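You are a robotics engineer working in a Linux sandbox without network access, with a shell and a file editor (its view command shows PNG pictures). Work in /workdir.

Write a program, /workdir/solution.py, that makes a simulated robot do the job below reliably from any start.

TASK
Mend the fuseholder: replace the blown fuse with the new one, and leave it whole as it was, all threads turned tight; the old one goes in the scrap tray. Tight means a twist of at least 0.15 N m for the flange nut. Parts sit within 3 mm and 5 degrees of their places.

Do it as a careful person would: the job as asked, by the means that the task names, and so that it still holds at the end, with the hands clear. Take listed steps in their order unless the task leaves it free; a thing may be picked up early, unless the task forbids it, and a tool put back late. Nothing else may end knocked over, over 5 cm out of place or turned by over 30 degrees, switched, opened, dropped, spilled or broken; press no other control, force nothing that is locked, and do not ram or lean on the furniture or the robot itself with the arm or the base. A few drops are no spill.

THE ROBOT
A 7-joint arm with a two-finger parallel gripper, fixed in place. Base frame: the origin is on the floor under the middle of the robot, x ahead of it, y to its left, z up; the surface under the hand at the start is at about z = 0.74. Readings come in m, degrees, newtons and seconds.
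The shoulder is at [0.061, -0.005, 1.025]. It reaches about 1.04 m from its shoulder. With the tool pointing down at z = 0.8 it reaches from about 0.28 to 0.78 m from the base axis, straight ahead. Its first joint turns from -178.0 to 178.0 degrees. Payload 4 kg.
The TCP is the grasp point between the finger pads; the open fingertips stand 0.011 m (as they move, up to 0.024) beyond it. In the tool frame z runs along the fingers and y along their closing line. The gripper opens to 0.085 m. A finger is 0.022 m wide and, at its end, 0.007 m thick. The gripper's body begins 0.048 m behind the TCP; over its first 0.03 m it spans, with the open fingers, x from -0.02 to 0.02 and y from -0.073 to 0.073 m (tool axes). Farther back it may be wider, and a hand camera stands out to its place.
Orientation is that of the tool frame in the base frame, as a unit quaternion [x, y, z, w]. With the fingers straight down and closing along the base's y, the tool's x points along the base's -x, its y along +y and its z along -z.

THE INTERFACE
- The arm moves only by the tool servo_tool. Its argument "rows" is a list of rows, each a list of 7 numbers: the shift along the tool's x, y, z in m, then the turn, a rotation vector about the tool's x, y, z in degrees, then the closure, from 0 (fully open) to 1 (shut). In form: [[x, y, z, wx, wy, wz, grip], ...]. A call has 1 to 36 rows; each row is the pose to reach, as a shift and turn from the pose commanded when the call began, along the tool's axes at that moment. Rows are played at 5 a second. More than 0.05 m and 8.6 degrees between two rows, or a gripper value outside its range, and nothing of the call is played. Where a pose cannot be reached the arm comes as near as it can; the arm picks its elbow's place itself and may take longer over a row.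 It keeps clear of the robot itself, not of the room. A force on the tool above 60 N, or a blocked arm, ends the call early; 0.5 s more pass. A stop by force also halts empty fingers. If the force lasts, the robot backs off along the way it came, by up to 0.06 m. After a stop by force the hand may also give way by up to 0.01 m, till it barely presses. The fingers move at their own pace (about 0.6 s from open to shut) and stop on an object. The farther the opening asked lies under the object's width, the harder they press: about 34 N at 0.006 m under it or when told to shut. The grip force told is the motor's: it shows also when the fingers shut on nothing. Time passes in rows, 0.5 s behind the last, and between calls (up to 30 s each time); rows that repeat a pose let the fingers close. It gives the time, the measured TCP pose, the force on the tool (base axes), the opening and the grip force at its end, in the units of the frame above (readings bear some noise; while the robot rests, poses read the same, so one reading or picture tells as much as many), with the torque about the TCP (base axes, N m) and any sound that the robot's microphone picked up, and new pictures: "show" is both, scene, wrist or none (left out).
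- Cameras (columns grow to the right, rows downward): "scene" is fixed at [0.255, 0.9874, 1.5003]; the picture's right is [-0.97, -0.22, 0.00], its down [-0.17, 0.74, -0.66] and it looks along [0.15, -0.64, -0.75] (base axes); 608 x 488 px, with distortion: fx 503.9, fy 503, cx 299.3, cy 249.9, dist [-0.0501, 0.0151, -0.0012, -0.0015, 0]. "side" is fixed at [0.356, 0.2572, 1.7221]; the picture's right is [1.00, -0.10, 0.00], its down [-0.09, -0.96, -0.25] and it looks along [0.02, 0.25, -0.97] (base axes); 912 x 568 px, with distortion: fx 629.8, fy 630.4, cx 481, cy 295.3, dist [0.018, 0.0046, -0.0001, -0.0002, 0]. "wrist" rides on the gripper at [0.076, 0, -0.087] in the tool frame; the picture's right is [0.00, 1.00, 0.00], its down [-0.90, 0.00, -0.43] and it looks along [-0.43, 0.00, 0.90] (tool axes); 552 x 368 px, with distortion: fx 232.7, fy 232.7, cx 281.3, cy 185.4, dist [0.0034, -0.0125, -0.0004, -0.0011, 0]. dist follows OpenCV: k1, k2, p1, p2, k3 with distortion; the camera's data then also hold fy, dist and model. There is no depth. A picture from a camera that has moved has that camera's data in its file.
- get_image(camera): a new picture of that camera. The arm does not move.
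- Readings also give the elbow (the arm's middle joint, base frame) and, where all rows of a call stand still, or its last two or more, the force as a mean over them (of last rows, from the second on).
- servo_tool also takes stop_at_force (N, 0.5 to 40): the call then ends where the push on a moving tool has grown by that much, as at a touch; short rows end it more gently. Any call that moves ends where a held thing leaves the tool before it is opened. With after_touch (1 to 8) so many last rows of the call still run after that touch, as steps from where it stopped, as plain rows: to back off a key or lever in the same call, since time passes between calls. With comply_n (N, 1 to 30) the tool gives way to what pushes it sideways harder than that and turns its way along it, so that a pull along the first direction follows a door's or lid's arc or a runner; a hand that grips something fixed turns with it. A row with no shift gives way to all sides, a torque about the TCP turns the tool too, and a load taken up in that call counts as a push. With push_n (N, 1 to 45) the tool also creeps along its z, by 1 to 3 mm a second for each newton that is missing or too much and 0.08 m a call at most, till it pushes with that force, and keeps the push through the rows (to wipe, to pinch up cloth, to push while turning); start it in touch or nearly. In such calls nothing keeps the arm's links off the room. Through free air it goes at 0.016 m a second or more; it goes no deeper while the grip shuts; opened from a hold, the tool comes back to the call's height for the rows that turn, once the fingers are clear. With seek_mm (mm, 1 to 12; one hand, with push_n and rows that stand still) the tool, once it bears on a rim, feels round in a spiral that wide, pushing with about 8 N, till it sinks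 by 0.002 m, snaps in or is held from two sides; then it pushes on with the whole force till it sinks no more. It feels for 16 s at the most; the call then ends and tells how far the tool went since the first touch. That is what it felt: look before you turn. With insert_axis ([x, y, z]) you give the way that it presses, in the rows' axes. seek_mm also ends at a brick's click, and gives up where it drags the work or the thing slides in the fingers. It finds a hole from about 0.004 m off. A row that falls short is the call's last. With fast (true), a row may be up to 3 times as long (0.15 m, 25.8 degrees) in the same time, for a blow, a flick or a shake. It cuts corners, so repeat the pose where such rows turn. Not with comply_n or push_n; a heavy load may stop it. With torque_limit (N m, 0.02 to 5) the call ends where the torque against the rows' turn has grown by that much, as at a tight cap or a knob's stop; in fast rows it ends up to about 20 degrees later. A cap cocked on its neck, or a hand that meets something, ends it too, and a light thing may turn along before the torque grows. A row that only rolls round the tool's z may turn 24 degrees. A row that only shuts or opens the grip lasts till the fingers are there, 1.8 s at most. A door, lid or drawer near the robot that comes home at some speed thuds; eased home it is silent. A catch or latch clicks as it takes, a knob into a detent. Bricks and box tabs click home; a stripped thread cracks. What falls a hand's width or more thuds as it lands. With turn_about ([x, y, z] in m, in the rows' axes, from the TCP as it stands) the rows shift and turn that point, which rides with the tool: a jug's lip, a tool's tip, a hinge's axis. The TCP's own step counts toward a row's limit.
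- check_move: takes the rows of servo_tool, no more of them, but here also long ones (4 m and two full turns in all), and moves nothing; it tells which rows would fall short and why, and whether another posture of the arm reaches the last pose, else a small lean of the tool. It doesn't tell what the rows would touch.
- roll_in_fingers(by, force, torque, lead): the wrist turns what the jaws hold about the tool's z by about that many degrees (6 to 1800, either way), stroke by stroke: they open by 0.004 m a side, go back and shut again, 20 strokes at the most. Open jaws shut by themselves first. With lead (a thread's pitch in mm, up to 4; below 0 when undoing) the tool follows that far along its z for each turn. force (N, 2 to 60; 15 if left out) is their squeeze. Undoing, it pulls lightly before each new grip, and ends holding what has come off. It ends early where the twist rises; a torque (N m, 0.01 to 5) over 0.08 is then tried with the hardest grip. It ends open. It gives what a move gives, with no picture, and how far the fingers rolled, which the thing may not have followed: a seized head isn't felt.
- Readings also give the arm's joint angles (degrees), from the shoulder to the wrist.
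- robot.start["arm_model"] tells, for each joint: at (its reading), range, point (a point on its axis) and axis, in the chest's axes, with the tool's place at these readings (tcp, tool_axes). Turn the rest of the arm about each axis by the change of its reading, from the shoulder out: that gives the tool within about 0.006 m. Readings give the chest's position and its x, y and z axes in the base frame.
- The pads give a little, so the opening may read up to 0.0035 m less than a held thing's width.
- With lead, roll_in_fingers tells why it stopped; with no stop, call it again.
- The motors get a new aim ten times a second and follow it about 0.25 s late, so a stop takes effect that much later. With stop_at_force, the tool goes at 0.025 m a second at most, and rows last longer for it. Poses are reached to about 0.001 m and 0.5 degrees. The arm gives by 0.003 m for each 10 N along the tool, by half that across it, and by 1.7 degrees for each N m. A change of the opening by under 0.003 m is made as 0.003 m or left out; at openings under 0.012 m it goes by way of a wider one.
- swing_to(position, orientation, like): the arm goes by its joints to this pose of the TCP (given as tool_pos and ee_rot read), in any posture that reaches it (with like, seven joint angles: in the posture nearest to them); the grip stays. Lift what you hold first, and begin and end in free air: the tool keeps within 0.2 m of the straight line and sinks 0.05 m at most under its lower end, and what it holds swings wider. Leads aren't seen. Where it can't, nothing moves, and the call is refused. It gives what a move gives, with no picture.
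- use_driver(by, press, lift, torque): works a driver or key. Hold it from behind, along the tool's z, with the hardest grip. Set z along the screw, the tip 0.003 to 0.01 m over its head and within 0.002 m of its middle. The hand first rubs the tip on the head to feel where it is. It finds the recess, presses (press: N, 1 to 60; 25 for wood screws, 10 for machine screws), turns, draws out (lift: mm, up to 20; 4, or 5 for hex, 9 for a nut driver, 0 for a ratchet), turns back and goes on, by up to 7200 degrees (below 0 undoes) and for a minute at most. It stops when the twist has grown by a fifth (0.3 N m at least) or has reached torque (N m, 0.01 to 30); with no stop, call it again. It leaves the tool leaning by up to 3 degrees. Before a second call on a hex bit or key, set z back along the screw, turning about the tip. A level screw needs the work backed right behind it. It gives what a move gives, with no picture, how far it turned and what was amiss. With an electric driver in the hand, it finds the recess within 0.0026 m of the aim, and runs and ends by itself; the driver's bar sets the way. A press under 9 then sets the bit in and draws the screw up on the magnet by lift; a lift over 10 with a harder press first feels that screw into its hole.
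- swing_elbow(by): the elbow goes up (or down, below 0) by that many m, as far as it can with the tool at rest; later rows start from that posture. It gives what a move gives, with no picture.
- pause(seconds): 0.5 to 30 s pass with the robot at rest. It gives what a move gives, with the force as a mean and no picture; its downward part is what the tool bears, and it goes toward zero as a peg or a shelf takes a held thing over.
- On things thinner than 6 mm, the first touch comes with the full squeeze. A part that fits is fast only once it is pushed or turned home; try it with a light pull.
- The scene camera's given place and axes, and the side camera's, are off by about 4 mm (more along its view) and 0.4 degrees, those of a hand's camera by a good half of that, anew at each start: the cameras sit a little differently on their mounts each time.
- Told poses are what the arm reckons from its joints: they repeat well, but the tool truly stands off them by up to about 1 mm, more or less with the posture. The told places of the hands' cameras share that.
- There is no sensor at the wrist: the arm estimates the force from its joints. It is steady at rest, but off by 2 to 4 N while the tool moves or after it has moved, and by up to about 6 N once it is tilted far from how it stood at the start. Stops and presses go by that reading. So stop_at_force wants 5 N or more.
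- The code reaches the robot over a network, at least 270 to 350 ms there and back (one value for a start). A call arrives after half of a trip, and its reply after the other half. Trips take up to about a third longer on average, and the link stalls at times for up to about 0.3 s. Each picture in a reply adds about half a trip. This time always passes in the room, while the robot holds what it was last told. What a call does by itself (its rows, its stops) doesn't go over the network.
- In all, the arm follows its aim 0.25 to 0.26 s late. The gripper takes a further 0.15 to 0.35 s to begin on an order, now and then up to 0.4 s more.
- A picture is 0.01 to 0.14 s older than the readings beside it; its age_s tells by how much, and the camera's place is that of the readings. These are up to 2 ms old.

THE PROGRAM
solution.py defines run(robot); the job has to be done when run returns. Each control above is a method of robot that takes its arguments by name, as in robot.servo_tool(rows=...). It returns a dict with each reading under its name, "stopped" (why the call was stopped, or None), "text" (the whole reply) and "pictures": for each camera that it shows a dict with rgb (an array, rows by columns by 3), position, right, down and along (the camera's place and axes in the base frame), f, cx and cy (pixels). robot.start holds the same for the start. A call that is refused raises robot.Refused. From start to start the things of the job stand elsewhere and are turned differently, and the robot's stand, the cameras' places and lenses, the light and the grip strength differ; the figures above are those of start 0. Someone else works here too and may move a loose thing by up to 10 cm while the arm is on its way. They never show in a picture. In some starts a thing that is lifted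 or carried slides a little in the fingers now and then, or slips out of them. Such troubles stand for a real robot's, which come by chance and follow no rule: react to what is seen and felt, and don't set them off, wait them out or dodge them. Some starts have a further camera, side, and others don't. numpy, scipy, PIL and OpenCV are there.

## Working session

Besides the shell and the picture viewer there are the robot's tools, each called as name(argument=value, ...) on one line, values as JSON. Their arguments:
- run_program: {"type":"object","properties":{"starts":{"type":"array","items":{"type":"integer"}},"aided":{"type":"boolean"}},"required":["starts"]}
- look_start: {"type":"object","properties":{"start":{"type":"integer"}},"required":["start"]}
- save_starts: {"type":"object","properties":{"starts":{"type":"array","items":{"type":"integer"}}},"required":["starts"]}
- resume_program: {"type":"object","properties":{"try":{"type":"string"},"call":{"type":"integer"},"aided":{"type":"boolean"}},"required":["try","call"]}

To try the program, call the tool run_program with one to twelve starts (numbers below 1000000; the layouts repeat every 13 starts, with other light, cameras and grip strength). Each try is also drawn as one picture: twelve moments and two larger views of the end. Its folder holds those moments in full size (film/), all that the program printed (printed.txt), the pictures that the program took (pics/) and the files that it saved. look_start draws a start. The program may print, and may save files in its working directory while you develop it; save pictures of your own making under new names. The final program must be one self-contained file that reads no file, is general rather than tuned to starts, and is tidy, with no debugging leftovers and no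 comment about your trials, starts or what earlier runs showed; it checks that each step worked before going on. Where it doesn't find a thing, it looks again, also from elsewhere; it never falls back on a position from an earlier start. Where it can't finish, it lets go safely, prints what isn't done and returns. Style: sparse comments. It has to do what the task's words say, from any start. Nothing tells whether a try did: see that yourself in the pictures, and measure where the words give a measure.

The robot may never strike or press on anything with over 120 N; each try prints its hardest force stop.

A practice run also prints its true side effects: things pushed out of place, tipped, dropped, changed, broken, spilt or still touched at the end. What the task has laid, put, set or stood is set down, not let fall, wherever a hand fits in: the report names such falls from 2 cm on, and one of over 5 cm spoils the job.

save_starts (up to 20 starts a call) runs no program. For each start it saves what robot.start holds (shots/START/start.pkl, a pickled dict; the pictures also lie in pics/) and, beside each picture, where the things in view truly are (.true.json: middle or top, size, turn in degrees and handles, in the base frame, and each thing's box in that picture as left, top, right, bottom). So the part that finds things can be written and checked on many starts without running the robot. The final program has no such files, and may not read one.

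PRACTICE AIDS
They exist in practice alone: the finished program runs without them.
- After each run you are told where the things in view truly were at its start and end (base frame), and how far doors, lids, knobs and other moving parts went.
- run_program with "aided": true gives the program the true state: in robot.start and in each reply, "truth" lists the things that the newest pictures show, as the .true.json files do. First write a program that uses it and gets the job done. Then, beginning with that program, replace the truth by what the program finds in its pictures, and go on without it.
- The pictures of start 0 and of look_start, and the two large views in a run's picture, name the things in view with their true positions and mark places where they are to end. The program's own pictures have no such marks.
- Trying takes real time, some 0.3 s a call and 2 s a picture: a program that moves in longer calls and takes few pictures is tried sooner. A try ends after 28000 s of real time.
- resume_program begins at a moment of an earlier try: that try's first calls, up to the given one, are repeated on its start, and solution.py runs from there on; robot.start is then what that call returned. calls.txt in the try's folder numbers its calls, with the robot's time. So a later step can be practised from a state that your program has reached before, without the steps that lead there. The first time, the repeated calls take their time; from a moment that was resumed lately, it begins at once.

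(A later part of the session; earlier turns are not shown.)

View /workdir/runs/044_start3006/film.png

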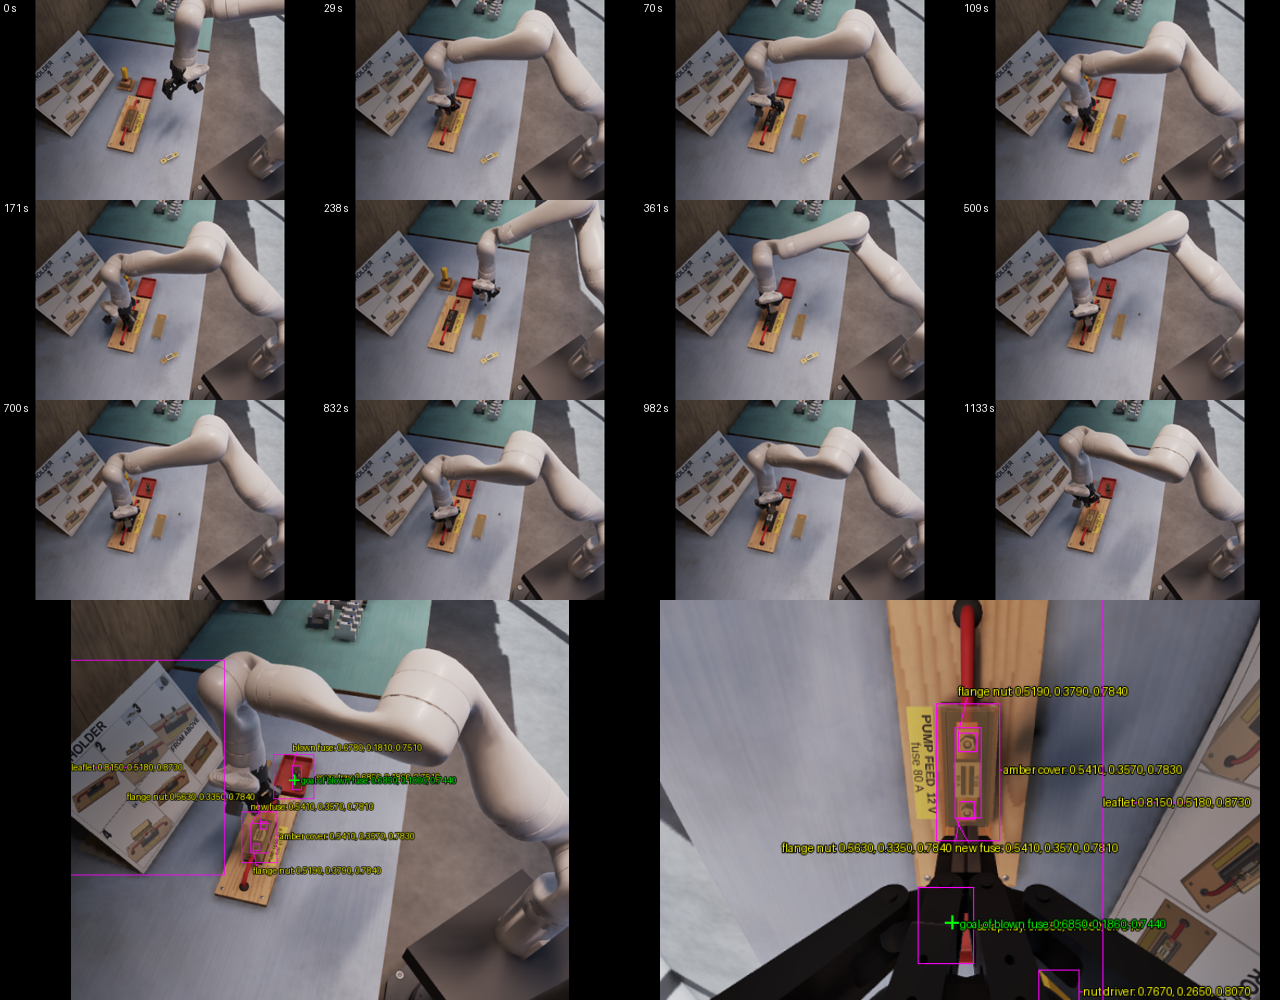

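View /workdir/runs/044_start3008/film.png

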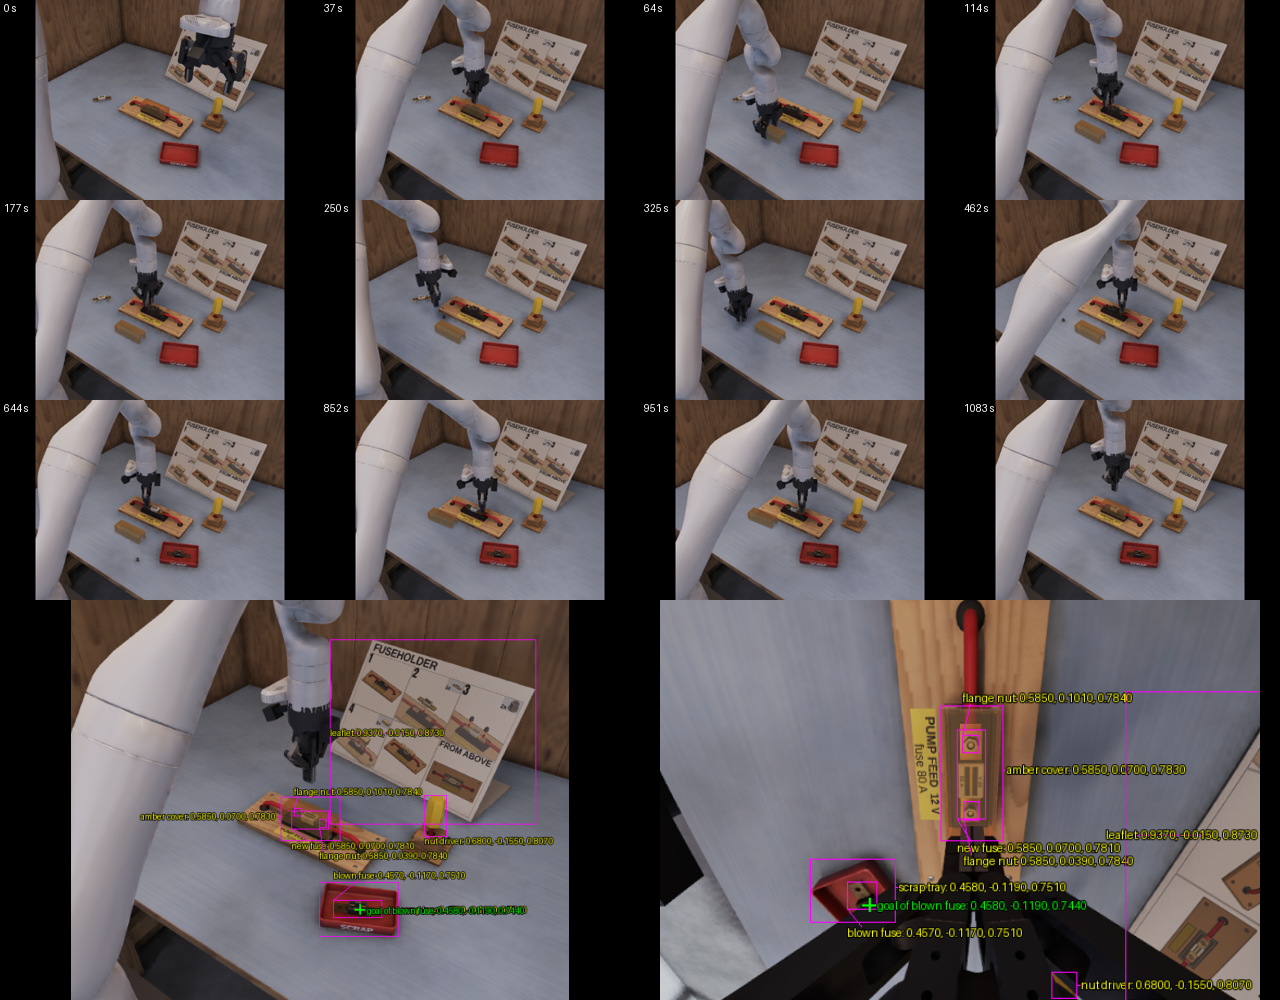

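```bash
cd /workdir; cmp solution.py dev/sol_042.py && cmp solution.py runs/044_start3012/solution.py && echo final-in-place; grep -n "#" solution.py | cut -c1-130; grep -n -i "trial\|start [0-9]\|debug\|truth\|open(" solution.py; head -12 solution.py
```

```text
final-in-place
14:# Colour weightings, each higher on a part than beside it; ANY takes every change of colour.
292:    patches: list = ()      # shade, u, v, height, length, width, weight
293:    blocks: list = ()       # u, v, length, width, top
297:    grip: float = 0.0       # height of the TCP that takes it
298:    ahead: float = 0.0      # its offset along the pads
299:    seat: tuple = ()        # its pose on the holder
300:    lift: float = 0.0       # rise that clears the holder
301:    fallen: tuple = ()      # its shapes when knocked over
302:    tilt: float = 0.0       # the hand's pitch when it takes such a shape to turn it over
303:    lean: tuple = (0, 70)   # the hand's yaw, pitch and roll when it lets go again
317:# Heights over the board's top.
397:# A nut is held near the pads' inner end, so that the fingers swing clear of the fuse's body.
846:        self.flats = {LEFT_NUT: 0, RIGHT_NUT: 0}    # how far each nut on its thread is from tight, in sixths of a turn
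"""Mends the fuseholder: cover and nuts off, blown fuse to the tray, new fuse in, nuts tight, cover on."""
from contextlib import suppress
from dataclasses import dataclass, replace
from itertools import product

import cv2
import numpy as np
from scipy.optimize import least_squares
from scipy.spatial.transform import Rotation as Rot

MM = 0.001
Z = np.array([0.0, 0.0, 1.0])
```

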